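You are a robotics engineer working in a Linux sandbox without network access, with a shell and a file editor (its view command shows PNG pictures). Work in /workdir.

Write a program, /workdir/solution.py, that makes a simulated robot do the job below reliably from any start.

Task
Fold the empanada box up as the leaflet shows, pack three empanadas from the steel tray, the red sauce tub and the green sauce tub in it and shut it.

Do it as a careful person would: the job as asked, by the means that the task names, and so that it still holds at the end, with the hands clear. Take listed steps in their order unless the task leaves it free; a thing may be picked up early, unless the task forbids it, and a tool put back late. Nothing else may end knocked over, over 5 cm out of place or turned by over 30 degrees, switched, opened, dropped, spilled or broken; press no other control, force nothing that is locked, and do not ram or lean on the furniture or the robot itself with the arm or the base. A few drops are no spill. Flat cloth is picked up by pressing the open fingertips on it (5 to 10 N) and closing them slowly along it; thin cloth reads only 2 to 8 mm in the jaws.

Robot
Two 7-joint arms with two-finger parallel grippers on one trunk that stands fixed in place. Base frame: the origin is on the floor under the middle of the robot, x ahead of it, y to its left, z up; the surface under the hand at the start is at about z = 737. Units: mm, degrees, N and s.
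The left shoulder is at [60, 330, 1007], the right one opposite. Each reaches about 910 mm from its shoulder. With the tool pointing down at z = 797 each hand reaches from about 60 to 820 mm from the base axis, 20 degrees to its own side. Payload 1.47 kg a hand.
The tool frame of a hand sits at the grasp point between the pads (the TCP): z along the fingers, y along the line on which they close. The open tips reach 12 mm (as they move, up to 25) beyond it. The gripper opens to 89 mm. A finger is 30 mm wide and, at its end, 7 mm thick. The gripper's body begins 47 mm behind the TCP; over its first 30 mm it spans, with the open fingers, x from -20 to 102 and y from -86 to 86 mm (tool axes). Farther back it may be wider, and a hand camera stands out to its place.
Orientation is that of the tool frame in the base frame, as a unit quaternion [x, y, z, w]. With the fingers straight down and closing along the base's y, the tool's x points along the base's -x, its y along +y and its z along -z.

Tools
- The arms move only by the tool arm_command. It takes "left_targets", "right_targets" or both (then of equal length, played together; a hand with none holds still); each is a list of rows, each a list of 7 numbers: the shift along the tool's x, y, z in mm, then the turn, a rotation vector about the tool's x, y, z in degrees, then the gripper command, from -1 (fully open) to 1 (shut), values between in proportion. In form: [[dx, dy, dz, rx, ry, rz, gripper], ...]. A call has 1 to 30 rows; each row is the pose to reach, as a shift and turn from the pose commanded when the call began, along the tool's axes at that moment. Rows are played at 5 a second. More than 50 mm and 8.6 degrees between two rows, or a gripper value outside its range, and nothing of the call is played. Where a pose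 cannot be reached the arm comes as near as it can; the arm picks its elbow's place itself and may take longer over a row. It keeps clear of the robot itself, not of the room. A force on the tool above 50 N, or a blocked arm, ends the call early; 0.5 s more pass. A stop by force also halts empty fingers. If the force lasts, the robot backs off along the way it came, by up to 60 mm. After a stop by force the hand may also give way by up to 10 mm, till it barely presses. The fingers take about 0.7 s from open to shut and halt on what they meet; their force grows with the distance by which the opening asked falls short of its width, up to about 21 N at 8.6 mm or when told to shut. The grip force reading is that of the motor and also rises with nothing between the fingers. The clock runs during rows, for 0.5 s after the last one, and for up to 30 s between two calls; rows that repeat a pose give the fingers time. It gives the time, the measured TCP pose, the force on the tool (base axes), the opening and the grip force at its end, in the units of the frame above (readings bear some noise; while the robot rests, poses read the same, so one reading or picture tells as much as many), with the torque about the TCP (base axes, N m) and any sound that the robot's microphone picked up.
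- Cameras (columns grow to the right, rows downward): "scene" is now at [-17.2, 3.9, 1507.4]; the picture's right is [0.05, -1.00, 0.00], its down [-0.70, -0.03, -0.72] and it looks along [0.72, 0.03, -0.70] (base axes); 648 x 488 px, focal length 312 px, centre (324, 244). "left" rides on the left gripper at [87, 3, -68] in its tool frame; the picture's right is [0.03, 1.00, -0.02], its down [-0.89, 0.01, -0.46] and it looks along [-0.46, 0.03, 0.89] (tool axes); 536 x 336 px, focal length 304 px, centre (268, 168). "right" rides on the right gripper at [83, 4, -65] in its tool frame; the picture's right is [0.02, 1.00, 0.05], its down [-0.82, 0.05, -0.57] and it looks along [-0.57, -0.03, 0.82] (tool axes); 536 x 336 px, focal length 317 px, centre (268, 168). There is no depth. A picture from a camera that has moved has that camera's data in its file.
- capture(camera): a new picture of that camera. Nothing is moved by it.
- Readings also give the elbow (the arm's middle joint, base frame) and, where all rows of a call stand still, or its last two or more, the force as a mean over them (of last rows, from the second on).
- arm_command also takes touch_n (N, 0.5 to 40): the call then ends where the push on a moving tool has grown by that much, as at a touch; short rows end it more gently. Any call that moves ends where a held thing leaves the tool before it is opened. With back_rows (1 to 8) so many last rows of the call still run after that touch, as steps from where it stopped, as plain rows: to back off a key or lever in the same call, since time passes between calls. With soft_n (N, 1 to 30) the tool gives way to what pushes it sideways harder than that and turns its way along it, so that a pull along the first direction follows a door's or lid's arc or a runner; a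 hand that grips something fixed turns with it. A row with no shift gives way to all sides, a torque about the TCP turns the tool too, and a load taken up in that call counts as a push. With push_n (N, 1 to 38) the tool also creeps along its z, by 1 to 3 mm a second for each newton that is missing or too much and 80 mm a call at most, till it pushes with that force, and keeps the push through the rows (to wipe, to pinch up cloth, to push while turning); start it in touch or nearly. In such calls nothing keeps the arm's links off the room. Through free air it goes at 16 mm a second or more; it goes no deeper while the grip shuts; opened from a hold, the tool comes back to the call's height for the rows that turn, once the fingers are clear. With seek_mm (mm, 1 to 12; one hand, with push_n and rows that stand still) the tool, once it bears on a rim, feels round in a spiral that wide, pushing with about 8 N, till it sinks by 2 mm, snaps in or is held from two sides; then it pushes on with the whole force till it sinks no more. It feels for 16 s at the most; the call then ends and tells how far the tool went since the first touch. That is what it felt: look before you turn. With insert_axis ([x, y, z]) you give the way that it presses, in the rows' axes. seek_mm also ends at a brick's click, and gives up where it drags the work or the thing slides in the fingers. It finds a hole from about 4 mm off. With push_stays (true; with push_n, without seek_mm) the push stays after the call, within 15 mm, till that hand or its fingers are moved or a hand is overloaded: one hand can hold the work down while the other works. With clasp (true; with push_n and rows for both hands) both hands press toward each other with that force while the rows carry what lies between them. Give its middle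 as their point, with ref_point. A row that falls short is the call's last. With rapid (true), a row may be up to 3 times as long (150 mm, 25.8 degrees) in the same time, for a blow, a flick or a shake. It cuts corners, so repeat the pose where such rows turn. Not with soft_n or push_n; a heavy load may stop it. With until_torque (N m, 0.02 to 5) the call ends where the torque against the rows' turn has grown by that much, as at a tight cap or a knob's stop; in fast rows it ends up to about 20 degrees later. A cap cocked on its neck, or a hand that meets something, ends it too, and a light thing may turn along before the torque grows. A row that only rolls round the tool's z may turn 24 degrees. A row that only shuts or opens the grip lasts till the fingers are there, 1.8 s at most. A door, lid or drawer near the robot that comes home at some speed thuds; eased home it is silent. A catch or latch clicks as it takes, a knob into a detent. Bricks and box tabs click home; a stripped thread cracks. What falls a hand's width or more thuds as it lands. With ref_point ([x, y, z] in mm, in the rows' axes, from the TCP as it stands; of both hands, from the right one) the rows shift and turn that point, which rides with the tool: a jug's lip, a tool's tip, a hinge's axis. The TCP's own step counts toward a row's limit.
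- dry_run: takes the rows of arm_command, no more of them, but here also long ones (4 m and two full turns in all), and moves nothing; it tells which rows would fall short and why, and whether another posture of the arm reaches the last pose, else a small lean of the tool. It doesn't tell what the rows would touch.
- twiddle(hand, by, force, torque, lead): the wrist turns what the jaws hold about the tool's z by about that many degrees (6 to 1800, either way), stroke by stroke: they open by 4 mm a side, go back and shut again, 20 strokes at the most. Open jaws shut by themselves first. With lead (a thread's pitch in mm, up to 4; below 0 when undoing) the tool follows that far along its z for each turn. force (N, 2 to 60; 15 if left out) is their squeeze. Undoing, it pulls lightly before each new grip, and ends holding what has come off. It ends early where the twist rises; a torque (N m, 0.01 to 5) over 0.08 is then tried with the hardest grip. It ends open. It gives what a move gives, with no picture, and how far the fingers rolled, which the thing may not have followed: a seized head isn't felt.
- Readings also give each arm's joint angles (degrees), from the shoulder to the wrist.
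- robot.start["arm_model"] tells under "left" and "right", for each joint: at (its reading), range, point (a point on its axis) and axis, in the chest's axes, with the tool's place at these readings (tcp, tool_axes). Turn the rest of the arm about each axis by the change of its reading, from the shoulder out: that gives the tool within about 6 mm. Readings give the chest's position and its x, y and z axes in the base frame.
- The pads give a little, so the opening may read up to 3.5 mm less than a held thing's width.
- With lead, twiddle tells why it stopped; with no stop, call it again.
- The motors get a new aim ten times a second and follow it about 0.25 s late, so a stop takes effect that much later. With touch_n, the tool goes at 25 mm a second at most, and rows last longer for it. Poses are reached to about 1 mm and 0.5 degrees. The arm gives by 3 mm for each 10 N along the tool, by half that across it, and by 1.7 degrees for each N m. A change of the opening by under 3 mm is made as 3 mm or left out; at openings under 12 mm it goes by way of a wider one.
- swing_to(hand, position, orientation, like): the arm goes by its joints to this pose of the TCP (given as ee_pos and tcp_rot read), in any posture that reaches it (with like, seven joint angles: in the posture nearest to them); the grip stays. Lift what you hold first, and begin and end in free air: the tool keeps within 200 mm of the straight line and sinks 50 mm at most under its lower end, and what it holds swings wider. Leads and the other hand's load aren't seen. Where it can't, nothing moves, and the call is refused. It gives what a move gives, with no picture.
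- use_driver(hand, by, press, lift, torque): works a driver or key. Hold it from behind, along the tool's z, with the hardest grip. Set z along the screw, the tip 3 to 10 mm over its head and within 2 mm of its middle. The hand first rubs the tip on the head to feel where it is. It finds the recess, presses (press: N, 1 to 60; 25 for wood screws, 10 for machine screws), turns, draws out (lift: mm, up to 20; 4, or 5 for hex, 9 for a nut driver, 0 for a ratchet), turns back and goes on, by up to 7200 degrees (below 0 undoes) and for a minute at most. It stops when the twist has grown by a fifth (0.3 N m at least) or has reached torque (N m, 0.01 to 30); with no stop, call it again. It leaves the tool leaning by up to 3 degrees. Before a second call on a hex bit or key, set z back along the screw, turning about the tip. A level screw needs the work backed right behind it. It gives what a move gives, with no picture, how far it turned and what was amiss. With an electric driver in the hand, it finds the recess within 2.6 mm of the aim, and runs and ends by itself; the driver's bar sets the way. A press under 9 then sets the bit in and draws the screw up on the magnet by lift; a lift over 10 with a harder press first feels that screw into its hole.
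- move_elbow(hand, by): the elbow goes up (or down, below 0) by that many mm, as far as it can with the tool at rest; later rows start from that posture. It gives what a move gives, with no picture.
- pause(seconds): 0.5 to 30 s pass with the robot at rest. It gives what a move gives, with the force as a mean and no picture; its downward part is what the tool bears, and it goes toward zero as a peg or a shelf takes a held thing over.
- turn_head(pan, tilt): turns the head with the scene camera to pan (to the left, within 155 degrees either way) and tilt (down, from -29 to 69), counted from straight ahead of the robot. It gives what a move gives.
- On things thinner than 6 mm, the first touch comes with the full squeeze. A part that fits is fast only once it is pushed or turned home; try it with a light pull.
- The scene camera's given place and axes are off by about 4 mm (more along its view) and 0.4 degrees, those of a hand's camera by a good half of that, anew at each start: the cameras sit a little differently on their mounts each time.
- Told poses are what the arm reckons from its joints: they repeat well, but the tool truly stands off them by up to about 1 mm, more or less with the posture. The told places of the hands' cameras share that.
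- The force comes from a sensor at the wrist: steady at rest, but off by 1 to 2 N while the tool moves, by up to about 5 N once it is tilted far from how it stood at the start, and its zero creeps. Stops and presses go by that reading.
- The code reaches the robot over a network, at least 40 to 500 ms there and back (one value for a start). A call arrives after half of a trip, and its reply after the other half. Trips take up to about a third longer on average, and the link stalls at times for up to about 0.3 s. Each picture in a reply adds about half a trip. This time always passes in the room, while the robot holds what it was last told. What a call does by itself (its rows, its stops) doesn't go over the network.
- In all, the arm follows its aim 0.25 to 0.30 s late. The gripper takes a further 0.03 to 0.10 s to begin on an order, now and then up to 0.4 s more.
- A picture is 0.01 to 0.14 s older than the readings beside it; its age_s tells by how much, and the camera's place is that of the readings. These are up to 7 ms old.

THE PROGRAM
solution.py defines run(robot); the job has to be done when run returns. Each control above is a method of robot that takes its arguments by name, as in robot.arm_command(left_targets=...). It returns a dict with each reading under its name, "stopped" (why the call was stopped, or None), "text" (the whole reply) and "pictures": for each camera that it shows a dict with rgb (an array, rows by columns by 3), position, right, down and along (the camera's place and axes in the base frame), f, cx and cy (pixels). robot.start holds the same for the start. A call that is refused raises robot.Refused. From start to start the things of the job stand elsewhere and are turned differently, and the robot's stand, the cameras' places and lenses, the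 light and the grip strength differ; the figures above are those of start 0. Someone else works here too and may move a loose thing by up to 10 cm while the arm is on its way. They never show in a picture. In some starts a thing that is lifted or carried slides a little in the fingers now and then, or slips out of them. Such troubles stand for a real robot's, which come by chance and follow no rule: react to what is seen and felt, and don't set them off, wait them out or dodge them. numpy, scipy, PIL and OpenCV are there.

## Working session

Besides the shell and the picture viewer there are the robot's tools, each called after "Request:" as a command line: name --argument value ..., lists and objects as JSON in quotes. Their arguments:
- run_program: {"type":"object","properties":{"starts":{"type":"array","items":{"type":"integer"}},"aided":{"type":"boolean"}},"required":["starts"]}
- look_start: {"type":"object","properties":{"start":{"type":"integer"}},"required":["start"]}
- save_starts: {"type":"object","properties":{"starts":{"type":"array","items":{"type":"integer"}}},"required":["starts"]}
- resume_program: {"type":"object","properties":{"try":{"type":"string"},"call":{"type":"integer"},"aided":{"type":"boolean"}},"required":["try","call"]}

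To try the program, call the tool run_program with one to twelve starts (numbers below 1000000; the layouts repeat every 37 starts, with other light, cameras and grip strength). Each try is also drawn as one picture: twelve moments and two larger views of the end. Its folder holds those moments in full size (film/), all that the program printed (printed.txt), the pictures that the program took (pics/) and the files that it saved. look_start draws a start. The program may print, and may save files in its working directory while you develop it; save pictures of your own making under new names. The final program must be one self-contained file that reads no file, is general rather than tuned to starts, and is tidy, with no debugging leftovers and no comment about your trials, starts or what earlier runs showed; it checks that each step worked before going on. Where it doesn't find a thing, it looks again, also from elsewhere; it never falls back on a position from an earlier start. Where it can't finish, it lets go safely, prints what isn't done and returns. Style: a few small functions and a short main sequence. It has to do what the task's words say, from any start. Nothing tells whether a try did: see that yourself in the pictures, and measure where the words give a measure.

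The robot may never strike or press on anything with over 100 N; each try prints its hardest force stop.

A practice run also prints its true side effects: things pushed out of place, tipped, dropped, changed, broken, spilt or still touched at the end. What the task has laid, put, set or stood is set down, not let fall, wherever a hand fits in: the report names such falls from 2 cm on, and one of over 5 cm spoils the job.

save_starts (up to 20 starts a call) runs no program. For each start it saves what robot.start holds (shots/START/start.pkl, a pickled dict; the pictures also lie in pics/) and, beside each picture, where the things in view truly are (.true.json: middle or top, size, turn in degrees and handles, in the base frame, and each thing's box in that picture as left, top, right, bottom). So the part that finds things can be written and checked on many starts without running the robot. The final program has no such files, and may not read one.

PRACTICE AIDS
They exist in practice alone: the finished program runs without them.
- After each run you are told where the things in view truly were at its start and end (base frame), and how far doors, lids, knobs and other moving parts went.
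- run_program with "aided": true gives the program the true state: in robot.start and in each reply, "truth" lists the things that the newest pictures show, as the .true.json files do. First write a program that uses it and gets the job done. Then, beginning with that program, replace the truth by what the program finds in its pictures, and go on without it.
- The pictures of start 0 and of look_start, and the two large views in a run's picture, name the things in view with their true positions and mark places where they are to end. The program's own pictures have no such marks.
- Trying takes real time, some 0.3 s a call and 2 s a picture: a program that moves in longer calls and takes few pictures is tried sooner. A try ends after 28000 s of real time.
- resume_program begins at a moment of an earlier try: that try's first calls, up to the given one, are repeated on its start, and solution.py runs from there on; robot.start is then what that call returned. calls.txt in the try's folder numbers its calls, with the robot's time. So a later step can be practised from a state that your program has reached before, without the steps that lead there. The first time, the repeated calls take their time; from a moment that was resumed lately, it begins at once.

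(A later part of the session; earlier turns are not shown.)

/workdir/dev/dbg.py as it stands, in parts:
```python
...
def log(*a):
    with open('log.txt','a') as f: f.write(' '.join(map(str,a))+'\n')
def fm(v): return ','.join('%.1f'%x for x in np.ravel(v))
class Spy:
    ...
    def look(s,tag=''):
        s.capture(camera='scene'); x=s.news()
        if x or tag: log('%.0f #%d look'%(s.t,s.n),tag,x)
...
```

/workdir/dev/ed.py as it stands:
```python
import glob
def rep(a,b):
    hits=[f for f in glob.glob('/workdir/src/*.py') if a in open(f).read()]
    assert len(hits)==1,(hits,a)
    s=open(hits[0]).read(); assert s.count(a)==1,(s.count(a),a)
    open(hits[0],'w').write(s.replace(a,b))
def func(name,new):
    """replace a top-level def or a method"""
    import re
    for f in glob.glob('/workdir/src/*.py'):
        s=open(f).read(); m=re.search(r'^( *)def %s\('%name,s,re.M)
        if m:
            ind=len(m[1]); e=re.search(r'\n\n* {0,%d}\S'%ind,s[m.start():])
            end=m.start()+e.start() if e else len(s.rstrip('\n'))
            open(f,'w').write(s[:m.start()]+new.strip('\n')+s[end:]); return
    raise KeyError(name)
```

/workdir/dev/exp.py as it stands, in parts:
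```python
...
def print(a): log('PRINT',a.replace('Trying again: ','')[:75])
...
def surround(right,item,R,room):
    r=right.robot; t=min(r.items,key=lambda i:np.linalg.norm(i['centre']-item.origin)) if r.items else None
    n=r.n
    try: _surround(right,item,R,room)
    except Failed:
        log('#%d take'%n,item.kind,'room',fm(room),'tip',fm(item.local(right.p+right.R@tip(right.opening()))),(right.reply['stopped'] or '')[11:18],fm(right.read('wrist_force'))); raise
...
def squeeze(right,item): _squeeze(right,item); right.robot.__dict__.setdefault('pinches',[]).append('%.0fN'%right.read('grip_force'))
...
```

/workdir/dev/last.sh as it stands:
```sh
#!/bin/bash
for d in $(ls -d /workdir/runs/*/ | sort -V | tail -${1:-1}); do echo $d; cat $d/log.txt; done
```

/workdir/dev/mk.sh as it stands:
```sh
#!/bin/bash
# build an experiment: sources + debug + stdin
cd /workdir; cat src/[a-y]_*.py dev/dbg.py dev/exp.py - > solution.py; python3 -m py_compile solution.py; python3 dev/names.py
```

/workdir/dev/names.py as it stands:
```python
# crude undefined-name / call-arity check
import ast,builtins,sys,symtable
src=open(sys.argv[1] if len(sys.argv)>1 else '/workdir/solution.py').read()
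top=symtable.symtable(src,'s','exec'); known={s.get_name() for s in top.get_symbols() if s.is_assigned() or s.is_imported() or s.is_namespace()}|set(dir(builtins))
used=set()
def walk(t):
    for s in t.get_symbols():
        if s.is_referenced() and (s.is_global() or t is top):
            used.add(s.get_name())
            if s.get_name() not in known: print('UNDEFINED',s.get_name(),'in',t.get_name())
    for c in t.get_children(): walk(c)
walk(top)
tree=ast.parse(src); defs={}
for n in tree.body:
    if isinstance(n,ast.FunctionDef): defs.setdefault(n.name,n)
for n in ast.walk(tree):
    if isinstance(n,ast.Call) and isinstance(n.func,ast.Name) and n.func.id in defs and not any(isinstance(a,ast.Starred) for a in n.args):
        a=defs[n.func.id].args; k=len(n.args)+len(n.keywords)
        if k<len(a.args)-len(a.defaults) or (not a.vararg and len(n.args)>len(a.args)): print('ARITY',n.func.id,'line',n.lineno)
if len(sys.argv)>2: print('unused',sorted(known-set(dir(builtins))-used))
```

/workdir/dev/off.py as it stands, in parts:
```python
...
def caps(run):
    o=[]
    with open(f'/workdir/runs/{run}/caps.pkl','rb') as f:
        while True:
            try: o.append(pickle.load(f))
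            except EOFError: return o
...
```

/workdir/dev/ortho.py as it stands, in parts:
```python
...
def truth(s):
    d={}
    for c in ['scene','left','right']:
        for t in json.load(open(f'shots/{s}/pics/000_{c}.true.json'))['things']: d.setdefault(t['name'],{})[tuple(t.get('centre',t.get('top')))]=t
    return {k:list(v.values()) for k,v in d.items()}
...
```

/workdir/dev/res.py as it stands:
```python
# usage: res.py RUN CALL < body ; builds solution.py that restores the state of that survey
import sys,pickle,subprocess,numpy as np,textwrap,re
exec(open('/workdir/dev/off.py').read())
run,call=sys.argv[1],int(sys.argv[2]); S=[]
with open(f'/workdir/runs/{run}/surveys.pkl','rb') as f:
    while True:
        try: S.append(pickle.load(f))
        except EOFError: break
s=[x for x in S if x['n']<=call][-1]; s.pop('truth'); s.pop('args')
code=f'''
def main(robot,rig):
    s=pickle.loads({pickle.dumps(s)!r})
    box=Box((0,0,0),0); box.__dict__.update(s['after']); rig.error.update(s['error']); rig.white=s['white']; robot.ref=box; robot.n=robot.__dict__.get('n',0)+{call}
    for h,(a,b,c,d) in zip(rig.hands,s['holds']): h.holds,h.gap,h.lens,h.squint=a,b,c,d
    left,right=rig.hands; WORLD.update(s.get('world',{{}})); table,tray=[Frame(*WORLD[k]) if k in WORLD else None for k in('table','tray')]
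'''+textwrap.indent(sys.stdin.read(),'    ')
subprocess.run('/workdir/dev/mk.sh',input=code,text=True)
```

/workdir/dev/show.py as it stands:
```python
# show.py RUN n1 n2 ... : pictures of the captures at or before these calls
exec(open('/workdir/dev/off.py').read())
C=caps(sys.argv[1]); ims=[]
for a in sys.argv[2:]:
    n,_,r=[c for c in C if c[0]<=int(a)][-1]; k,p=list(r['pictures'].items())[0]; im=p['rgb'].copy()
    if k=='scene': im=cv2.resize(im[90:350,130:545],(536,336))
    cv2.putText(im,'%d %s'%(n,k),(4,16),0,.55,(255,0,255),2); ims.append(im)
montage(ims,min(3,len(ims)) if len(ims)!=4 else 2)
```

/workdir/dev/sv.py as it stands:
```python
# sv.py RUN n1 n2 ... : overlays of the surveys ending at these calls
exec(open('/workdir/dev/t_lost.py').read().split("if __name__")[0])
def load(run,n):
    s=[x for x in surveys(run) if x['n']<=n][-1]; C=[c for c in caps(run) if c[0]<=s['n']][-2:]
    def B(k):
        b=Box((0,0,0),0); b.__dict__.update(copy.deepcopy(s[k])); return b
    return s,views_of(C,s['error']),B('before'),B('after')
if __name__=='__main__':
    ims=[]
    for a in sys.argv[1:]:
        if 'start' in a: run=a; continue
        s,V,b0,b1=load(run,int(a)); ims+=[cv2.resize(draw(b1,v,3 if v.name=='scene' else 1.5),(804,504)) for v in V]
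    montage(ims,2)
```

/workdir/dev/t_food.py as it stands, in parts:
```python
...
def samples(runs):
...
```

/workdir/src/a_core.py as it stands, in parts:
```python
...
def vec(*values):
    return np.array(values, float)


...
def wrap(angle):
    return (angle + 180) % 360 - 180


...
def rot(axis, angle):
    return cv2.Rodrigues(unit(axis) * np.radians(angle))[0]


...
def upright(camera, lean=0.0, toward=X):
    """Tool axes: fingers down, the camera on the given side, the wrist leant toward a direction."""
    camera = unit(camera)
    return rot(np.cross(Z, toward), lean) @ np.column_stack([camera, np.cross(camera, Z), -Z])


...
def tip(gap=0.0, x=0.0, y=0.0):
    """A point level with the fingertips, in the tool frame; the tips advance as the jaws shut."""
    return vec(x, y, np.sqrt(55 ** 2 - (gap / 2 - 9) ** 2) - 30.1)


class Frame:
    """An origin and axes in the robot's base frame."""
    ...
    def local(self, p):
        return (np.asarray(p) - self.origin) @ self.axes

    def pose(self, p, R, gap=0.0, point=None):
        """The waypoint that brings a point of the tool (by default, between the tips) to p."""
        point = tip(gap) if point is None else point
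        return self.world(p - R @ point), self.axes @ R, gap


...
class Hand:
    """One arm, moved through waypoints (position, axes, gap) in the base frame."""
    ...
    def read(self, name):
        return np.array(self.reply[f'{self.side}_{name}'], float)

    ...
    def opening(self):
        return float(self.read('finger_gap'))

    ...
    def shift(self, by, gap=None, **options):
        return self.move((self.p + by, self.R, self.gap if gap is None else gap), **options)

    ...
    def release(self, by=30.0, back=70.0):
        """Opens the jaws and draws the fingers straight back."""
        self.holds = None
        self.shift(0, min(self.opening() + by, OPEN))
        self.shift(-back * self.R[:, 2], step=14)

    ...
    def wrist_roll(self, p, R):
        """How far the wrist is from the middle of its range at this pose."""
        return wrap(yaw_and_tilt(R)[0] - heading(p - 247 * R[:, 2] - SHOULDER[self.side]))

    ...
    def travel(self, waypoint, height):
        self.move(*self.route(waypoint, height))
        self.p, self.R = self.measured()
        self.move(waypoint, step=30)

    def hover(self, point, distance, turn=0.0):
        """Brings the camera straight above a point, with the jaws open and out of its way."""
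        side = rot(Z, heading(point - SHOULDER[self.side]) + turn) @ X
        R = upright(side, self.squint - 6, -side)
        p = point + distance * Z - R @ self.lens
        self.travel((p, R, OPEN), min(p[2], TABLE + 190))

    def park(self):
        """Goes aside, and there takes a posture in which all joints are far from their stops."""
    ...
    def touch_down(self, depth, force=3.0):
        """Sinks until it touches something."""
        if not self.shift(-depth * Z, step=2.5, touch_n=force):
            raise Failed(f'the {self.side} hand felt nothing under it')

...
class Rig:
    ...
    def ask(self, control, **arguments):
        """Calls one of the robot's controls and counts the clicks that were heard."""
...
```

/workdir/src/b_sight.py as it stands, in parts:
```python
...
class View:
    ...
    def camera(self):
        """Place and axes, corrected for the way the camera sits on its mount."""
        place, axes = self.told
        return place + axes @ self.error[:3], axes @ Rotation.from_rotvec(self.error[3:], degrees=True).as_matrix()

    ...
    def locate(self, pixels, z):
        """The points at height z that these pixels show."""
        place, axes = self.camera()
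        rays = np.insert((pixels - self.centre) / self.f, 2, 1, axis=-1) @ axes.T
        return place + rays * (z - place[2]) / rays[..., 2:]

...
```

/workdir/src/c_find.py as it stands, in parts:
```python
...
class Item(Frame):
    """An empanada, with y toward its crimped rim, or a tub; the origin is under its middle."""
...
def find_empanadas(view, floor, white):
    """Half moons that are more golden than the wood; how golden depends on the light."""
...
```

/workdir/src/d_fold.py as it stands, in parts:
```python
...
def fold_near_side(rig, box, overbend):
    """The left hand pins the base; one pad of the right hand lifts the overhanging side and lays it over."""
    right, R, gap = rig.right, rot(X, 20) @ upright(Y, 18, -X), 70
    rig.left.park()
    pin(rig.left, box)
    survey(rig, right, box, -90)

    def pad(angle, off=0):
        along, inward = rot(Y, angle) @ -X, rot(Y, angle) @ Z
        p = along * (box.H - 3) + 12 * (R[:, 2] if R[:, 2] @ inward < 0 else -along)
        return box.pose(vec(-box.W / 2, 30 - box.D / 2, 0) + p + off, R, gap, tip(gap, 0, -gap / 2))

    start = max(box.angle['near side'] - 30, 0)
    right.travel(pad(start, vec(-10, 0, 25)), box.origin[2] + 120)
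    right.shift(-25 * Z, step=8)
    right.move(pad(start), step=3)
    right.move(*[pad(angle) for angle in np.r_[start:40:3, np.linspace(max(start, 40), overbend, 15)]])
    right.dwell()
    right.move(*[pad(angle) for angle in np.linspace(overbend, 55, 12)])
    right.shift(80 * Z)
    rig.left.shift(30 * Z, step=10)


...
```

```bash
cd /workdir && cat > /tmp/e.py <<'EOF'
exec(open('dev/ed.py').read())
rep("right, R, gap = rig.right, rot(X, 20) @ upright(Y, 18, -X), 70","right, R, gap = rig.right, rot(X, 20) @ upright(Y, 14.5, -X), 87")
EOF
python3 /tmp/e.py; cat > /tmp/t.py <<'EOF'
exec(open('/workdir/dev/t_food.py').read())
ims=[]
for run in ['076_start%d'%k for k in (12,14,15,16,18,20,21,22,23)]+['075_start%d'%k for k in (37,39,40,42,47)]:
    o=[]
    for _,n,v,box,white,T in samples([run]):
        floor=v.locate(v.centre,box.origin[2]+4)
        if v.camera()[0][2]-floor[2]>260: continue
        F=[f for f in find_empanadas(v,floor,white) if np.linalg.norm(f.origin[:2]-v.camera()[0][:2])<40]
        for f in F:
            t=min([t for t in T if t['name']=='empanada'],key=lambda t:np.linalg.norm(f.origin-t['centre']))
            o.append('#%d y%.1f w%.1f/%.0f l%.0f/%.0f a%.0f'%(n,f.local(t['centre'])[1],f.width,t['size'][1],f.length,t['size'][0],wrap(f.yaw-t['yaw'])))
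    print(run[-2:],'h%.0f'%t['size'][2],' | '.join(o))
EOF
python3 /tmp/t.py
```

```text
12 h31 #294 y-0.3 w55.6/55 l110/104 a-0 | #326 y0.5 w56.1/55 l110/104 a0 | #361 y-0.1 w55.8/55 l110/104 a0
14 h29 #323 y0.1 w55.0/55 l108/104 a-0 | #356 y0.3 w55.0/55 l108/104 a-0 | #384 y-0.3 w55.3/55 l107/104 a-0
15 h29 #305 y0.1 w53.4/54 l106/103 a0 | #329 y-0.0 w54.5/54 l107/103 a0 | #359 y0.5 w53.8/54 l106/103 a0 | #383 y0.5 w54.2/54 l106/103 a1 | #407 y0.2 w54.2/54 l106/103 a0 | #431 y0.2 w54.2/54 l106/103 a0 | #455 y0.6 w54.3/54 l106/103 a0 | #479 y0.4 w54.2/54 l106/103 a1 | #507 y-0.1 w55.1/54 l107/103 a0 | #535 y-0.4 w54.7/54 l107/103 a-0 | #560 y0.4 w54.4/54 l107/103 a0
16 h28 #300 y0.1 w57.1/57 l112/108 a0 | #333 y0.5 w57.2/57 l113/108 a0 | #365 y-0.2 w57.9/57 l112/108 a0
18 h31 #316 y-0.0 w53.8/54 l107/103 a-0 | #356 y0.2 w54.7/54 l107/103 a-0 | #390 y0.3 w54.7/54 l108/103 a-0
20 h30 #290 y-1.1 w53.9/54 l106/102 a1 | #318 y-0.5 w54.2/54 l107/102 a0 | #351 y-1.2 w55.4/54 l105/102 a1 | #379 y-1.0 w54.5/54 l106/102 a1
21 h29 #288 y-0.6 w56.1/55 l109/104 a0 | #322 y0.4 w56.1/55 l109/104 a-0 | #346 y0.6 w55.6/55 l109/104 a-0 | #380 y0.5 w56.2/55 l110/104 a-0
22 h28 #303 y0.3 w54.8/55 l108/104 a-0 | #336 y0.9 w54.7/55 l108/104 a0 | #368 y0.5 w55.6/55 l107/104 a-0
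23 h28 #291 y-0.5 w51.2/51 l101/97 a0 | #315 y0.0 w51.2/51 l101/97 a0 | #349 y0.7 w51.3/51 l101/97 a1 | #382 y0.5 w50.9/51 l101/97 a-0
37 h29 #291 y-0.5 w56.7/56 l111/107 a-0 | #324 y-0.6 w57.0/56 l113/107 a1 | #358 y-1.8 w58.0/56 l112/107 a0
39 h27 #287 y-0.2 w54.8/55 l107/105 a1 | #319 y-0.2 w54.9/55 l108/105 a1 | #352 y-0.6 w55.2/55 l108/105 a0
40 h30 #295 y-0.9 w53.3/53 l104/100 a0 | #327 y0.5 w53.0/53 l104/100 a1 | #359 y0.1 w53.0/53 l103/100 a0
42 h31 #304 y-0.7 w57.6/56 l111/106 a-0 | #340 y-0.5 w56.9/56 l111/106 a-0 | #374 y-0.2 w57.3/56 l112/106 a-0
47 h29 #311 y-0.7 w53.5/53 l104/100 a-0 | #345 y-1.2 w53.7/53 l104/100 a0 | #380 y-0.8 w53.2/53 l106/100 a-0
```

```bash
cd /workdir && cat > /tmp/t.py <<'EOF'
exec(open('/workdir/dev/t_food.py').read())
K=set()
for n,_,r in caps('076_start18'):
    T=[t for t in r.get('truth') or [] if t['name'] in('empanada','sauce tub')]
    for t in T: K|=set(t)
    if n>305 and T and list(r['pictures'])[0]!='scene': print(n,' '.join('%s(%d,%d,%d)%d/%s'%(t['name'][0],*t['centre'],t['yaw'],t['tilt']) for t in sorted(T,key=lambda t:(t['name'],t['centre'][1]))))
print(K)
EOF
python3 /tmp/t.py | awk '{k=$0; sub(/^[0-9]+ /,"",k); if(k!=p)print; p=k}'; python3 dev/show.py 076_start18 316 356 390 420 445 470
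```

```text
306 e(593,-184,763)-176/0 e(594,-112,763)11/0 e(593,-36,763)-142/0 s(657,-226,763)-58/0
310 e(593,-184,763)-176/0 e(594,-112,763)11/0 e(593,-36,763)-142/0 s(586,-262,763)-158/0 s(657,-226,763)-58/0
346 e(594,-112,763)11/0 e(593,-36,763)-142/0 e(466,106,761)95/0 s(587,-262,763)-158/0 s(657,-226,763)-58/0
380 e(593,-36,763)-142/0 e(352,91,761)-83/0 e(466,106,761)95/0 s(587,-262,763)-158/0 s(657,-226,763)-58/0
412 e(352,91,761)-83/0 e(466,106,761)95/0 e(399,175,761)-173/0 s(587,-262,763)-158/0 s(657,-226,763)-58/0
437 e(349,90,761)-83/0 e(466,106,761)95/0 e(399,175,761)-173/0 s(587,-262,763)-158/0 s(400,120,760)40/0
462 e(349,90,761)-83/0 e(466,106,761)95/0 e(399,175,761)-173/0 s(418,70,760)-60/0 s(400,120,760)40/0
493 e(349,92,761)-83/0 e(466,108,761)95/0 e(399,177,761)-173/0 s(418,72,760)-60/0 s(400,122,760)41/0
497 e(399,177,761)-173/0
{'tilt', 'centre', 'name', 'yaw', 'foot_top_z', 'size'}
```

View /workdir/pics/a.png

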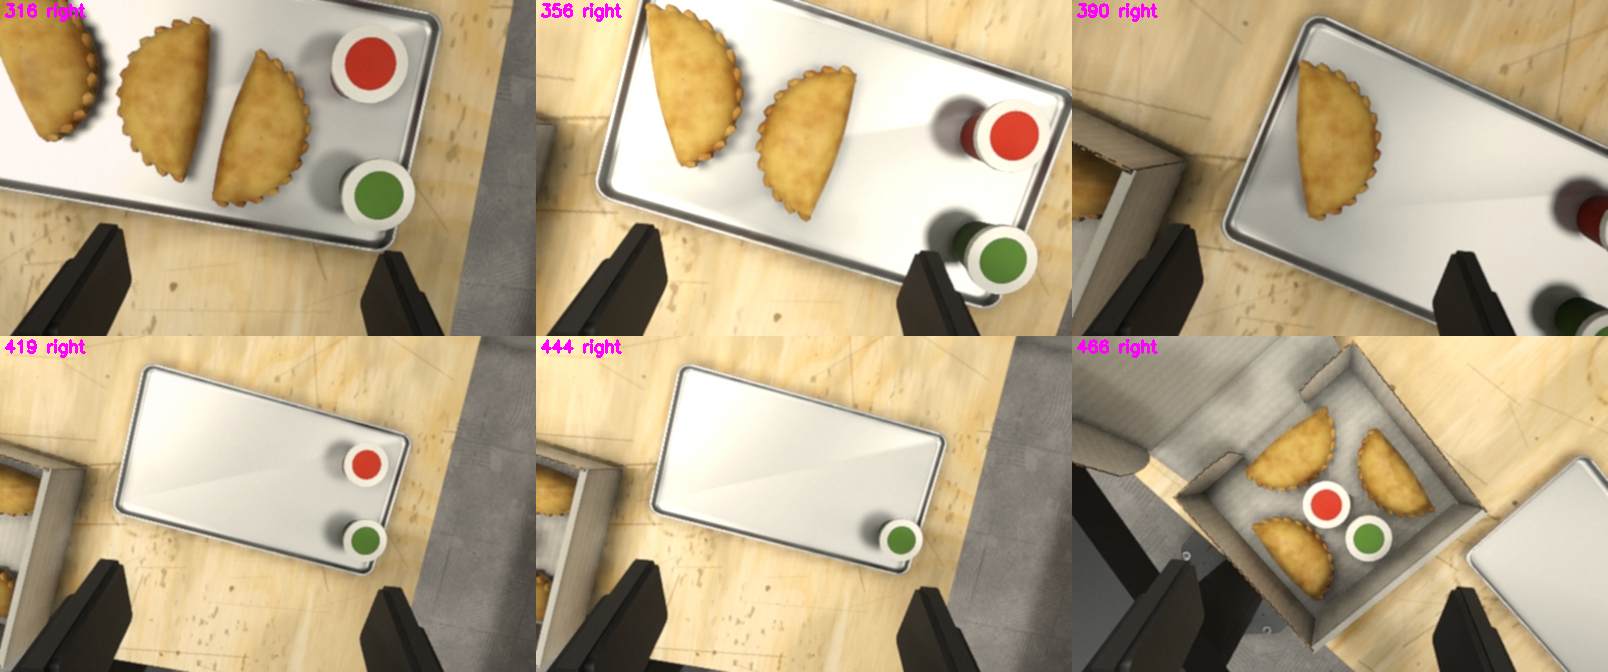

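```bash
cd /workdir && python3 dev/res.py 076_start18 411 <<'EOF'
robot.look()
EOF
```

```text
(no output)
```

Request:
resume_program --try "076_start18" --call 411

```text
start 18: the program ran to its end; ended at 844 s after 4 calls; force stops 0; side effects: eb box hangs over the edge; picture: runs/080_start18/film.png
truly, at the start (base frame, mm): empanada box middle [418.0, 229.0, 744.0], turned -23.0 degrees; empanada middle [593.0, -36.0, 763.0], turned -142.0 degrees; empanada box inside top [419.0, 230.0, 745.0], turned -23.0 degrees; empanada middle [593.0, -184.0, 763.0], turned -176.0 degrees; empanada middle [594.0, -112.0, 763.0], turned 11.0 degrees; sauce tub middle [657.0, -226.0, 763.0], turned -58.0 degrees; sauce tub middle [586.0, -262.0, 763.0], turned -158.0 degrees; steel tray middle [602.0, -135.0, 749.0], turned 11.0 degrees; empanada box front wall middle [369.0, 115.0, 744.0], turned to -0.0 degrees (shut 90.0, open 0.0); empanada box right side middle [538.0, 177.0, 744.0], turned to 0.0 degrees (shut 90.0, open 0.0); empanada box wall top middle [356.0, 86.0, 744.0], turned to -0.0 degrees (shut 90.0, open 0.0); empanada box right front ear middle [490.0, 67.0, 744.0], turned to -0.0 degrees (shut 90.0, open 0.0); empanada box inner wall middle [344.0, 57.0, 744.0], turned to -0.0 degrees (shut 90.0, open 0.0); empanada box left side middle [299.0, 281.0, 744.0], turned to 0.0 degrees (shut 90.0, open 0.0); empanada box back wall middle [467.0, 343.0, 744.0], turned to -0.0 degrees (shut 90.0, open 0.0); empanada box left front ear middle [251.0, 170.0, 744.0], turned to -0.0 degrees (shut 90.0, open 0.0)
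truly, at the end (base frame, mm): empanada box middle [292.0, 216.0, 744.0], turned 24.0 degrees; empanada middle [365.0, 210.0, 761.0], turned 108.0 degrees; empanada box inside top [291.0, 217.0, 745.0], turned 24.0 degrees; empanada middle [260.0, 166.0, 761.0], turned -70.0 degrees; empanada middle [603.0, -49.0, 763.0], turned -143.0 degrees; sauce tub middle [657.0, -226.0, 763.0], turned -58.0 degrees; sauce tub middle [587.0, -262.0, 763.0], turned -158.0 degrees; empanada box wall top middle [329.0, 131.0, 803.0], turned to 85.7 degrees (shut 90.0, open 0.0); empanada box front wall middle [329.0, 129.0, 774.0], turned to 89.6 degrees (shut 90.0, open 0.0); empanada box inner wall middle [327.0, 134.0, 775.0], turned to 93.5 degrees (shut 90.0, open 0.0); empanada box lid flap middle [214.0, 393.0, 970.0], turned to 54.9 degrees (shut 90.0, open 0.0); empanada box right side middle [384.0, 256.0, 774.0], turned to 90.0 degrees (shut 90.0, open 0.0); empanada box right lid wing middle [319.0, 395.0, 876.0], turned to 91.5 degrees (shut 90.0, open 0.0); empanada box left side middle [200.0, 175.0, 774.0], turned to 90.5 degrees (shut 90.0, open 0.0); empanada box right back ear middle [320.0, 328.0, 773.0], turned to 89.9 degrees (shut 90.0, open 0.0); empanada box lid middle [222.0, 376.0, 864.0], turned to 31.6 degrees (shut 90.0, open 0.0)
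truly, parts that move: empanada box front wall turns from 90 (shut) to 0 (open) degrees: -0 at the start, -8.5 to 90.4 on the way, 89.6 at the end; empanada box right side turns from 90 (shut) to 0 (open) degrees: 0 at the start, 0 to 144.3 on the way, 90 at the end; empanada box wall top turns from 90 (shut) to 0 (open) degrees: -0 at the start, -2.8 to 95.3 on the way, 85.7 at the end; empanada box right front ear turns from 90 (shut) to 0 (open) degrees: -0 at the start, -5.4 to 146.2 on the way, 89.6 at the end; empanada box inner wall turns from 90 (shut) to 0 (open) degrees: -0 at the start, -2.2 to 105 on the way, 93.5 at the end; empanada box left side turns from 90 (shut) to 0 (open) degrees: 0 at the start, 0 to 154.8 on the way, 90.5 at the end; empanada box back wall turns from 90 (shut) to 0 (open) degrees: -0 at the start, -4.3 to 90.4 on the way, 36.9 at the end; empanada box left front ear turns from 90 (shut) to 0 (open) degrees: -0 at the start, -47.4 to 146.4 on the way, 89.6 at the end
```

```bash
cd /workdir && dev/mk.sh <<'EOF'
def main(robot,rig):
    right=rig.right; right.park(); robot.look()
    E=sorted([t for t in robot.items if t['name']=='empanada'],key=lambda t:t['centre'][1])
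    for t,(step,y) in zip(E,((2.5,10),(1.0,10),(2.5,-8))):
        f=Frame(vec(*t['centre'][:2],t['foot_top_z'][0]),t['yaw']); R=min((upright(X),upright(-X)),key=lambda R:abs(right.wrist_roll(*f.pose(0,R)[:2])))
        for yy in ((y,) if step>1 else (29,25,21,17,13,5)):
            right.travel(f.pose(vec(0,yy+7,40),R),f.origin[2]+60)
            right.shift(-42*Z,step=step,touch_n=2)
            log(fm(t['centre']),step,yy,'tip',fm(f.local(right.p+right.R@tip(0))),'F',fm(right.read('wrist_force')),right.reply['stopped'][:0])
            right.shift(30*Z)
    right.park()
EOF
```

```text
(no output)
```

Request:
run_program --starts '[18]' --aided true

```text
start 18: the program ran to its end; ended at 85 s after 41 calls; force stops 0; side effects: none; picture: runs/081_start18/film.png
truly, at the start (base frame, mm): empanada box middle [418.0, 229.0, 744.0], turned -23.0 degrees; empanada middle [593.0, -36.0, 763.0], turned -142.0 degrees; empanada box inside top [419.0, 230.0, 745.0], turned -23.0 degrees; empanada middle [593.0, -184.0, 763.0], turned -176.0 degrees; empanada middle [594.0, -112.0, 763.0], turned 11.0 degrees; sauce tub middle [657.0, -226.0, 763.0], turned -58.0 degrees; sauce tub middle [586.0, -262.0, 763.0], turned -158.0 degrees; steel tray middle [602.0, -135.0, 749.0], turned 11.0 degrees; empanada box front wall middle [369.0, 115.0, 744.0], turned to -0.0 degrees (shut 90.0, open 0.0); empanada box right side middle [538.0, 177.0, 744.0], turned to 0.0 degrees (shut 90.0, open 0.0); empanada box wall top middle [356.0, 86.0, 744.0], turned to -0.0 degrees (shut 90.0, open 0.0); empanada box right front ear middle [490.0, 67.0, 744.0], turned to -0.0 degrees (shut 90.0, open 0.0); empanada box inner wall middle [344.0, 57.0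, 744.0], turned to -0.0 degrees (shut 90.0, open 0.0); empanada box left side middle [299.0, 281.0, 744.0], turned to 0.0 degrees (shut 90.0, open 0.0); empanada box back wall middle [467.0, 343.0, 744.0], turned to -0.0 degrees (shut 90.0, open 0.0); empanada box left front ear middle [251.0, 170.0, 744.0], turned to -0.0 degrees (shut 90.0, open 0.0)
truly, at the end (base frame, mm): empanada box middle [418.0, 229.0, 744.0], turned -23.0 degrees; empanada middle [563.0, -45.0, 763.0], turned -143.0 degrees; empanada box inside top [419.0, 230.0, 745.0], turned -23.0 degrees; empanada middle [593.0, -184.0, 763.0], turned -176.0 degrees; empanada middle [595.0, -113.0, 763.0], turned 10.0 degrees; sauce tub middle [657.0, -226.0, 763.0], turned -58.0 degrees; sauce tub middle [586.0, -262.0, 763.0], turned -158.0 degrees; empanada box front wall middle [369.0, 115.0, 744.0], turned to -0.0 degrees (shut 90.0, open 0.0); empanada box right side middle [538.0, 177.0, 744.0], turned to 0.0 degrees (shut 90.0, open 0.0); empanada box wall top middle [356.0, 86.0, 744.0], turned to -0.0 degrees (shut 90.0, open 0.0); empanada box right front ear middle [490.0, 67.0, 744.0], turned to -0.0 degrees (shut 90.0, open 0.0); empanada box left side middle [299.0, 281.0, 744.0], turned to 0.0 degrees (shut 90.0, open 0.0); empanada box inner wall middle [344.0, 57.0, 744.0], turned to -0.0 degrees (shut 90.0, open 0.0); empanada box back wall middle [467.0, 343.0, 744.0], turned to -0.0 degrees (shut 90.0, open 0.0); empanada box left front ear middle [251.0, 170.0, 744.0], turned to -0.0 degrees (shut 90.0, open 0.0); empanada box right back ear middle [586.0, 288.0, 744.0], turned to 0.0 degrees (shut 90.0, open 0.0)
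truly, parts that move: empanada box front wall turns from 90 (shut) to 0 (open) degrees: -0 at the start, -0 to -0 on the way, -0 at the end; empanada box right side turns from 90 (shut) to 0 (open) degrees: 0 at the start, 0 to 0 on the way, 0 at the end; empanada box wall top turns from 90 (shut) to 0 (open) degrees: -0 at the start, -0 to -0 on the way, -0 at the end; empanada box right front ear turns from 90 (shut) to 0 (open) degrees: -0 at the start, -0 to -0 on the way, -0 at the end; empanada box inner wall turns from 90 (shut) to 0 (open) degrees: -0 at the start, -0 to -0 on the way, -0 at the end; empanada box left side turns from 90 (shut) to 0 (open) degrees: 0 at the start, 0 to 0 on the way, 0 at the end; empanada box back wall turns from 90 (shut) to 0 (open) degrees: -0 at the start, -0 to -0 on the way, -0 at the end; empanada box left front ear turns from 90 (shut) to 0 (open) degrees: -0 at the start, -0 to -0 on the way, -0 at the end
```

```bash
cd /workdir && dev/last.sh 1 | cut -c1-200
```

```text
/workdir/runs/081_start18/
12 #4 look  box(418,229,744)y-23 t0
593.0,-184.0,763.0 2.5 10 tip -0.1,17.5,26.3 F -0.2,0.2,0.2 
594.0,-112.0,763.0 1.0 29 tip 0.7,35.9,10.8 F -0.4,0.0,0.2 
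594.0,-112.0,763.0 1.0 25 tip 0.7,31.9,13.8 F -0.4,0.0,0.0 
594.0,-112.0,763.0 1.0 21 tip 0.2,28.4,18.1 F -0.6,0.4,0.0 
594.0,-112.0,763.0 1.0 17 tip 0.1,23.9,21.3 F -0.8,0.4,0.0 
594.0,-112.0,763.0 1.0 13 tip 1.0,20.1,24.2 F -0.5,0.3,-0.2 
594.0,-112.0,763.0 1.0 5 tip 0.5,11.3,30.0 F -0.7,0.4,-0.1 
593.0,-36.0,763.0 2.5 -8 tip 0.4,-1.9,27.8 F -0.4,0.2,0.1 
pinches
```

```bash
cd /workdir && dev/mk.sh <<'EOF'
def main(robot,rig):
    right=rig.right; right.park(); robot.look()
    def item(k):
        right.hover(vec(*E[k]['centre']),260); robot.capture(camera='right')
        t=min([t for t in robot.items if t['name']=='empanada'],key=lambda t:np.linalg.norm(vec(*t['centre'])-E[k]['centre'])); E[k]=t
        f=Item('empanada',vec(*t['centre'][:2],t['foot_top_z'][0]),t['yaw'],t['size'][0]+4,t['size'][1])
        return f,min((upright(X),upright(-X)),key=lambda R:abs(right.wrist_roll(*f.pose(0,R)[:2])))
    E=sorted([t for t in robot.items if t['name']=='empanada'],key=lambda t:t['centre'][1])
    if abs(robot.truth['box']['centre'][0]-418)<3:
        for rep in range(5):
            k=2 if rep<3 else 1
            f,R=item(k); o=[]
            try: surround(right,f,R,[30,30])
            except Failed: right.shift(50*Z); continue
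            _a=Hand.arrive
            def arr(s,reply,w,p):
                why=_a(s,reply,w,p); o.append('%.1f>%.1f/%.1f%s'%(w[2],s.opening(),s.read('grip_force'),'!'*bool(why))); return why
            Hand.arrive=arr; squeeze(right,f); right.shift(15*Z,step=9); Hand.arrive=_a
            log(k,*o); right.touch_down(25,2); right.release(6,60)
    else:
        for k,y in enumerate((25,22,18)):
            f,R=item(k); s=np.sign(R[1,1])
            right.travel(f.pose(vec(0,y+7+7,40),R,14),f.origin[2]+60); right.shift(-42*Z,step=2.5,touch_n=2)
            a=fm(f.local(right.p+right.R@tip(14))); right.shift(-1*Z); b=fm(right.read('wrist_force')); right.shift(0,20)
            log(k,'tip',a,'F',b,'>',fm(right.read('wrist_force')),right.opening(),right.read('grip_force')); right.shift(40*Z)
    right.park()
EOF
```

```text
(no output)
```

Request:
run_program --starts '[18,12]' --aided true

```text
start 18: the program ran to its end; ended at 143 s after 90 calls; force stops 0; side effects: eb empanada1 broken; picture: runs/082_start18/film.png
truly, at the start (base frame, mm): empanada box middle [418.0, 229.0, 744.0], turned -23.0 degrees; empanada middle [593.0, -36.0, 763.0], turned -142.0 degrees; empanada box inside top [419.0, 230.0, 745.0], turned -23.0 degrees; empanada middle [593.0, -184.0, 763.0], turned -176.0 degrees; empanada middle [594.0, -112.0, 763.0], turned 11.0 degrees; sauce tub middle [657.0, -226.0, 763.0], turned -58.0 degrees; sauce tub middle [586.0, -262.0, 763.0], turned -158.0 degrees; steel tray middle [602.0, -135.0, 749.0], turned 11.0 degrees; empanada box front wall middle [369.0, 115.0, 744.0], turned to -0.0 degrees (shut 90.0, open 0.0); empanada box right side middle [538.0, 177.0, 744.0], turned to 0.0 degrees (shut 90.0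, open 0.0); empanada box wall top middle [356.0, 86.0, 744.0], turned to -0.0 degrees (shut 90.0, open 0.0); empanada box right front ear middle [490.0, 67.0, 744.0], turned to -0.0 degrees (shut 90.0, open 0.0); empanada box inner wall middle [344.0, 57.0, 744.0], turned to -0.0 degrees (shut 90.0, open 0.0); empanada box left side middle [299.0, 281.0, 744.0], turned to 0.0 degrees (shut 90.0, open 0.0); empanada box back wall middle [467.0, 343.0, 744.0], turned to -0.0 degrees (shut 90.0, open 0.0); empanada box left front ear middle [251.0, 170.0, 744.0], turned to -0.0 degrees (shut 90.0, open 0.0)
truly, at the end (base frame, mm): empanada box middle [418.0, 229.0, 744.0], turned -23.0 degrees; empanada middle [593.0, -36.0, 763.0], turned -143.0 degrees; empanada box inside top [419.0, 230.0, 745.0], turned -23.0 degrees; empanada middle [593.0, -184.0, 763.0], turned -176.0 degrees; empanada middle [595.0, -110.0, 763.0], turned 9.0 degrees; sauce tub middle [657.0, -226.0, 763.0], turned -58.0 degrees; sauce tub middle [586.0, -262.0, 763.0], turned -158.0 degrees; empanada box front wall middle [369.0, 115.0, 744.0], turned to -0.0 degrees (shut 90.0, open 0.0); empanada box right side middle [538.0, 177.0, 744.0], turned to 0.0 degrees (shut 90.0, open 0.0); empanada box wall top middle [356.0, 86.0, 744.0], turned to -0.0 degrees (shut 90.0, open 0.0); empanada box right front ear middle [490.0, 67.0, 744.0], turned to -0.0 degrees (shut 90.0, open 0.0); empanada box left side middle [299.0, 281.0, 744.0], turned to 0.0 degrees (shut 90.0, open 0.0); empanada box back wall middle [467.0, 343.0, 744.0], turned to -0.0 degrees (shut 90.0, open 0.0); empanada box inner wall middle [344.0, 57.0, 744.0], turned to -0.0 degrees (shut 90.0, open 0.0); empanada box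 left front ear middle [251.0, 170.0, 744.0], turned to -0.0 degrees (shut 90.0, open 0.0); empanada box right back ear middle [586.0, 288.0, 744.0], turned to 0.0 degrees (shut 90.0, open 0.0)
truly, parts that move: empanada box front wall turns from 90 (shut) to 0 (open) degrees: -0 at the start, -0 to -0 on the way, -0 at the end; empanada box right side turns from 90 (shut) to 0 (open) degrees: 0 at the start, 0 to 0 on the way, 0 at the end; empanada box wall top turns from 90 (shut) to 0 (open) degrees: -0 at the start, -0 to -0 on the way, -0 at the end; empanada box right front ear turns from 90 (shut) to 0 (open) degrees: -0 at the start, -0 to -0 on the way, -0 at the end; empanada box inner wall turns from 90 (shut) to 0 (open) degrees: -0 at the start, -0 to -0 on the way, -0 at the end; empanada box left side turns from 90 (shut) to 0 (open) degrees: 0 at the start, 0 to 0 on the way, 0 at the end; empanada box back wall turns from 90 (shut) to 0 (open) degrees: -0 at the start, -0 to -0 on the way, -0 at the end; empanada box left front ear turns from 90 (shut) to 0 (open) degrees: -0 at the start, -0 to -0 on the way, -0 at the end

start 12: the program ran to its end; ended at 68 s after 34 calls; force stops 0; side effects: none; picture: runs/082_start12/film.png
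truly, at the start (base frame, mm): empanada box middle [468.0, 253.0, 738.0], turned -14.0 degrees; empanada middle [548.0, -89.0, 757.0], turned 106.0 degrees; empanada box inside top [468.0, 254.0, 739.0], turned -14.0 degrees; empanada middle [479.0, -102.0, 757.0], turned 106.0 degrees; empanada middle [404.0, -92.0, 757.0], turned 90.0 degrees; sauce tub middle [631.0, -104.0, 757.0], turned -174.0 degrees; sauce tub middle [592.0, -17.0, 757.0], turned -134.0 degrees; steel tray middle [509.0, -95.0, 744.0], turned 104.0 degrees; empanada box front wall middle [439.0, 133.0, 738.0], turned to -0.0 degrees (shut 90.0, open 0.0); empanada box wall top middle [432.0, 104.0, 738.0], turned to -0.0 degrees (shut 90.0, open 0.0); empanada box left side middle [338.0, 284.0, 738.0], turned to 0.0 degrees (shut 90.0, open 0.0); empanada box left front ear middle [309.0, 166.0, 738.0], turned to -0.0 degrees (shut 90.0, open 0.0); empanada box inner wall middle [425.0, 75.0, 738.0], turned to -0.0 degrees (shut 90.0, open 0.0); empanada box right side middle [598.0, 221.0, 738.0], turned to 0.0 degrees (shut 90.0, open 0.0); empanada box right front ear middle [569.0, 103.0, 738.0], turned to -0.0 degrees (shut 90.0, open 0.0); empanada box back wall middle [496.0, 372.0, 738.0], turned to -0.0 degrees (shut 90.0, open 0.0)
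truly, at the end (base frame, mm): empanada box middle [468.0, 253.0, 738.0], turned -14.0 degrees; empanada middle [551.0, -88.0, 757.0], turned 105.0 degrees; empanada box inside top [468.0, 254.0, 739.0], turned -14.0 degrees; empanada middle [480.0, -102.0, 757.0], turned 106.0 degrees; empanada middle [403.0, -92.0, 757.0], turned 87.0 degrees; sauce tub middle [631.0, -104.0, 757.0], turned -174.0 degrees; sauce tub middle [592.0, -17.0, 757.0], turned -134.0 degrees; empanada box front wall middle [439.0, 133.0, 738.0], turned to -0.0 degrees (shut 90.0, open 0.0); empanada box wall top middle [432.0, 104.0, 738.0], turned to -0.0 degrees (shut 90.0, open 0.0); empanada box left side middle [338.0, 284.0, 738.0], turned to 0.0 degrees (shut 90.0, open 0.0); empanada box left front ear middle [309.0, 166.0, 738.0], turned to -0.0 degrees (shut 90.0, open 0.0); empanada box inner wall middle [425.0, 75.0, 738.0], turned to -0.0 degrees (shut 90.0, open 0.0); empanada box right side middle [598.0, 221.0, 738.0], turned to 0.0 degrees (shut 90.0, open 0.0); empanada box right front ear middle [569.0, 103.0, 738.0], turned to -0.0 degrees (shut 90.0, open 0.0); empanada box back wall middle [496.0, 372.0, 738.0], turned to -0.0 degrees (shut 90.0, open 0.0); empanada box left back ear middle [367.0, 402.0, 738.0], turned to 0.0 degrees (shut 90.0, open 0.0)
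truly, parts that move: empanada box front wall turns from 90 (shut) to 0 (open) degrees: -0 at the start, -0 to -0 on the way, -0 at the end; empanada box wall top turns from 90 (shut) to 0 (open) degrees: -0 at the start, -0 to -0 on the way, -0 at the end; empanada box left side turns from 90 (shut) to 0 (open) degrees: 0 at the start, 0 to 0 on the way, 0 at the end; empanada box left front ear turns from 90 (shut) to 0 (open) degrees: -0 at the start, -0 to -0 on the way, -0 at the end; empanada box inner wall turns from 90 (shut) to 0 (open) degrees: -0 at the start, -0 to -0 on the way, -0 at the end; empanada box right side turns from 90 (shut) to 0 (open) degrees: 0 at the start, 0 to 0 on the way, 0 at the end; empanada box right front ear turns from 90 (shut) to 0 (open) degrees: -0 at the start, -0 to -0 on the way, -0 at the end; empanada box back wall turns from 90 (shut) to 0 (open) degrees: -0 at the start, -0 to -0 on the way, -0 at the end
```

```bash
cd /workdir && dev/last.sh 2 | grep -v "left the tool" | cut -c1-260
```

```text
/workdir/runs/082_start12/
12 #4 look  box(468,253,738)y-14 t0
0 tip 0.4,39.2,17.9 F 0.0,-0.1,0.3 > 0.1,0.1,0.4 20.4 0.1
1 tip 0.6,36.0,17.3 F -0.1,0.1,0.7 > -0.1,-0.1,0.2 19.6 0.1
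2 tip 0.1,32.3,20.5 F -0.2,0.0,1.6 > -0.4,-0.1,0.7 20.4 0.1
pinches
/workdir/runs/082_start18/
12 #4 look  box(418,229,744)y-23 t0
2 54.5>54.2/0.5 50.0>51.4/4.1 50.0>51.4/3.1
2 54.5>54.2/0.0 50.0>51.4/4.1 50.0>51.4/4.3
2 54.5>54.9/0.1 50.0>47.9/16.4 53.1>52.5/0.0 48.6>50.0/3.0 48.6>50.0/3.2
1 54.5>54.2/0.0 50.0>52.1/0.0! 50.0>50.4/2.4 53.1>53.2/0.0 48.6>50.0/3.2 48.6>49.7/2.6
1 54.5>54.2/0.0 50.0>50.4/0.2 53.1>53.5/0.1 48.6>48.3/3.7 51.7>51.4/0.0 47.2>48.6/3.2 47.2>48.3/3.2
pinches 4N 4N 3N 3N 3N
```

```bash
cd /workdir && dev/mk.sh <<'EOF'
def main(robot,rig):
    right=rig.right; right.park(); robot.look()
    def cmd(*gaps):
        r=rig.ask('arm_command',**right.rows([(right.p,right.R,g) for g in gaps])); right.reply=r; right.gap=gaps[-1]
        return '%.1f/%.0f%s'%(right.opening()-gaps[-1],right.read('grip_force'),'!'*bool(r['stopped']))
    def wait():
        right.reply=rig.ask('pause',seconds=.5); return '%.1f/%.0f'%(right.opening()-right.gap,right.read('grip_force'))
    def item(t,kind):
        right.hover(vec(*t['centre']),260); robot.capture(camera='right')
        t=min([u for u in robot.items if u['name']==t['name']],key=lambda u:np.linalg.norm(vec(*u['centre'])-t['centre']))
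        f=Item(kind,vec(*t['centre'][:2],t['foot_top_z'][0]),t['yaw'] if kind=='empanada' else 10,t['size'][0]+4,t['size'][1])
        return f,min((upright(X),upright(-X)),key=lambda R:abs(right.wrist_roll(*f.pose(0,R)[:2])))
    import collections
    for rows in (1,2):
        c=collections.Counter()
        for k in range(25): cmd(54.5); c[cmd(*[50.]*rows).split('/')[0]]+=1
        log('air',rows,dict(c))
    E=sorted([t for t in robot.items if t['name']=='empanada'],key=lambda t:t['centre'][1]); T=[t for t in robot.items if t['name']!='empanada']
    for t,kind in((E[2],'empanada'),(E[1],'empanada'),(max(T,key=lambda t:t['centre'][0]),'red tub')):
        for k in range(3):
            f,R=item(t,kind)
            try: surround(right,f,R,[30,30]); break
            except Failed: right.shift(50*Z)
        log(kind,f.width)
        for under in ((3,4,4,4,5,5,6,7,8) if kind=='empanada' else (0,1,2,3,4,6)):
            g=f.width-under; cmd(g+7); log(under,cmd(g),wait(),wait(),wait(),'|',cmd(g),cmd(g,g,g))
        right.release(10,60)
    right.park()
EOF
```

```text
(no output)
```

Request:
run_program --starts '[18]' --aided true

```text
start 18: the program ran to its end; ended at 378 s after 304 calls; force stops 0; side effects: none; picture: runs/083_start18/film.png
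truly, at the start (base frame, mm): empanada box middle [418.0, 229.0, 744.0], turned -23.0 degrees; empanada middle [593.0, -36.0, 763.0], turned -142.0 degrees; empanada box inside top [419.0, 230.0, 745.0], turned -23.0 degrees; empanada middle [593.0, -184.0, 763.0], turned -176.0 degrees; empanada middle [594.0, -112.0, 763.0], turned 11.0 degrees; sauce tub middle [657.0, -226.0, 763.0], turned -58.0 degrees; sauce tub middle [586.0, -262.0, 763.0], turned -158.0 degrees; steel tray middle [602.0, -135.0, 749.0], turned 11.0 degrees; empanada box front wall middle [369.0, 115.0, 744.0], turned to -0.0 degrees (shut 90.0, open 0.0); empanada box right side middle [538.0, 177.0, 744.0], turned to 0.0 degrees (shut 90.0, open 0.0); empanada box wall top middle [356.0, 86.0, 744.0], turned to -0.0 degrees (shut 90.0, open 0.0); empanada box right front ear middle [490.0, 67.0, 744.0], turned to -0.0 degrees (shut 90.0, open 0.0); empanada box inner wall middle [344.0, 57.0, 744.0], turned to -0.0 degrees (shut 90.0, open 0.0); empanada box left side middle [299.0, 281.0, 744.0], turned to 0.0 degrees (shut 90.0, open 0.0); empanada box back wall middle [467.0, 343.0, 744.0], turned to -0.0 degrees (shut 90.0, open 0.0); empanada box left front ear middle [251.0, 170.0, 744.0], turned to -0.0 degrees (shut 90.0, open 0.0)
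truly, at the end (base frame, mm): empanada box middle [418.0, 229.0, 744.0], turned -23.0 degrees; empanada middle [593.0, -37.0, 763.0], turned -144.0 degrees; empanada box inside top [419.0, 230.0, 745.0], turned -23.0 degrees; empanada middle [593.0, -185.0, 763.0], turned -177.0 degrees; empanada middle [595.0, -113.0, 763.0], turned 10.0 degrees; sauce tub middle [657.0, -226.0, 763.0], turned -58.0 degrees; sauce tub middle [586.0, -262.0, 763.0], turned -158.0 degrees; empanada box front wall middle [369.0, 115.0, 744.0], turned to -0.0 degrees (shut 90.0, open 0.0); empanada box right side middle [538.0, 177.0, 744.0], turned to 0.0 degrees (shut 90.0, open 0.0); empanada box wall top middle [356.0, 86.0, 744.0], turned to -0.0 degrees (shut 90.0, open 0.0); empanada box right front ear middle [490.0, 67.0, 744.0], turned to -0.0 degrees (shut 90.0, open 0.0); empanada box left side middle [299.0, 281.0, 744.0], turned to 0.0 degrees (shut 90.0, open 0.0); empanada box back wall middle [467.0, 343.0, 744.0], turned to -0.0 degrees (shut 90.0, open 0.0); empanada box inner wall middle [344.0, 57.0, 744.0], turned to -0.0 degrees (shut 90.0, open 0.0); empanada box left front ear middle [251.0, 170.0, 744.0], turned to -0.0 degrees (shut 90.0, open 0.0); empanada box right back ear middle [586.0, 288.0, 744.0], turned to 0.0 degrees (shut 90.0, open 0.0)
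truly, parts that move: empanada box front wall turns from 90 (shut) to 0 (open) degrees: -0 at the start, -0 to -0 on the way, -0 at the end; empanada box right side turns from 90 (shut) to 0 (open) degrees: 0 at the start, 0 to 0 on the way, 0 at the end; empanada box wall top turns from 90 (shut) to 0 (open) degrees: -0 at the start, -0 to -0 on the way, -0 at the end; empanada box right front ear turns from 90 (shut) to 0 (open) degrees: -0 at the start, -0 to -0 on the way, -0 at the end; empanada box inner wall turns from 90 (shut) to 0 (open) degrees: -0 at the start, -0 to -0 on the way, -0 at the end; empanada box left side turns from 90 (shut) to 0 (open) degrees: 0 at the start, 0 to 0 on the way, 0 at the end; empanada box back wall turns from 90 (shut) to 0 (open) degrees: -0 at the start, -0 to -0 on the way, -0 at the end; empanada box left front ear turns from 90 (shut) to 0 (open) degrees: -0 at the start, -0 to -0 on the way, -0 at the end
```

```bash
cd /workdir && dev/last.sh 1 | grep -v "left the tool" | cut -c1-260
```

```text
/workdir/runs/083_start18/
12 #4 look  box(418,229,744)y-23 t0
air 1 {'0.0': 25}
air 2 {'0.0': 25}
empanada 54.0
3 1.1/3 1.1/3 1.1/3 1.1/3 | 1.1/3 1.1/3
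4 1.4/4 1.4/4 1.4/4 1.4/4 | 1.4/4 1.4/5
4 2.8/0 0.8/2 0.8/2 0.8/2 | 0.8/2! 0.8/2
4 0.8/2 0.8/2 0.8/2 0.8/2 | 0.8/2 0.8/2
5 1.0/3! 1.0/2 1.0/3 1.0/2 | 1.0/2 1.0/2
5 1.0/3 1.0/2 1.0/2 1.0/2 | 1.0/3 1.0/2
6 1.7/3 1.7/4 1.7/3 1.7/4 | 1.7/4 1.7/4
7 2.3/5 2.3/5 2.3/5 2.3/5 | 2.3/5 2.3/5
8 2.3/8 2.3/8 2.3/8 2.3/7 | 2.3/7 2.3/7
empanada 54.0
3 1.1/2! 1.1/2 1.1/2 1.1/2 | 1.1/2 1.1/2
4 1.1/4 1.1/5 1.1/4 1.1/4 | 1.1/4 1.1/4
4 1.4/4 1.4/3 1.4/4 1.4/3 | 1.4/3 1.4/4
4 0.8/1! 0.8/2 0.8/2 0.8/2 | 0.8/2 0.8/2
5 1.0/2 1.4/3 1.4/3 1.4/3 | 1.4/3 1.4/3
5 1.4/3 1.4/2 1.4/3 1.4/3 | 1.4/3 1.4/3
6 1.7/4 1.7/3 1.7/4 1.7/3 | 1.7/3 1.7/4
7 2.3/7 1.6/6 1.6/6 1.6/6 | 1.6/6 1.6/6
8 2.3/6 2.3/7 2.3/6 2.3/7 | 2.3/6 2.3/6
red tub 45.0
0 -0.2/1 -0.2/0 -0.2/1 -0.2/1 | -0.2/1 -0.2/0
1 0.8/1 0.8/1 0.8/1 0.8/2 | 0.8/2 0.8/1
2 1.4/4 1.4/3 1.4/3 1.4/3 | 1.4/4 1.4/3
3 2.1/6 2.1/6 2.1/6 2.1/5 | 2.1/7 2.1/7
4 2.8/9 2.8/9 2.8/8 2.8/9 | 2.8/8 2.8/8
6 4.0/12 4.0/12 4.0/12 4.0/12 | 4.0/12 4.0/12
pinches
```

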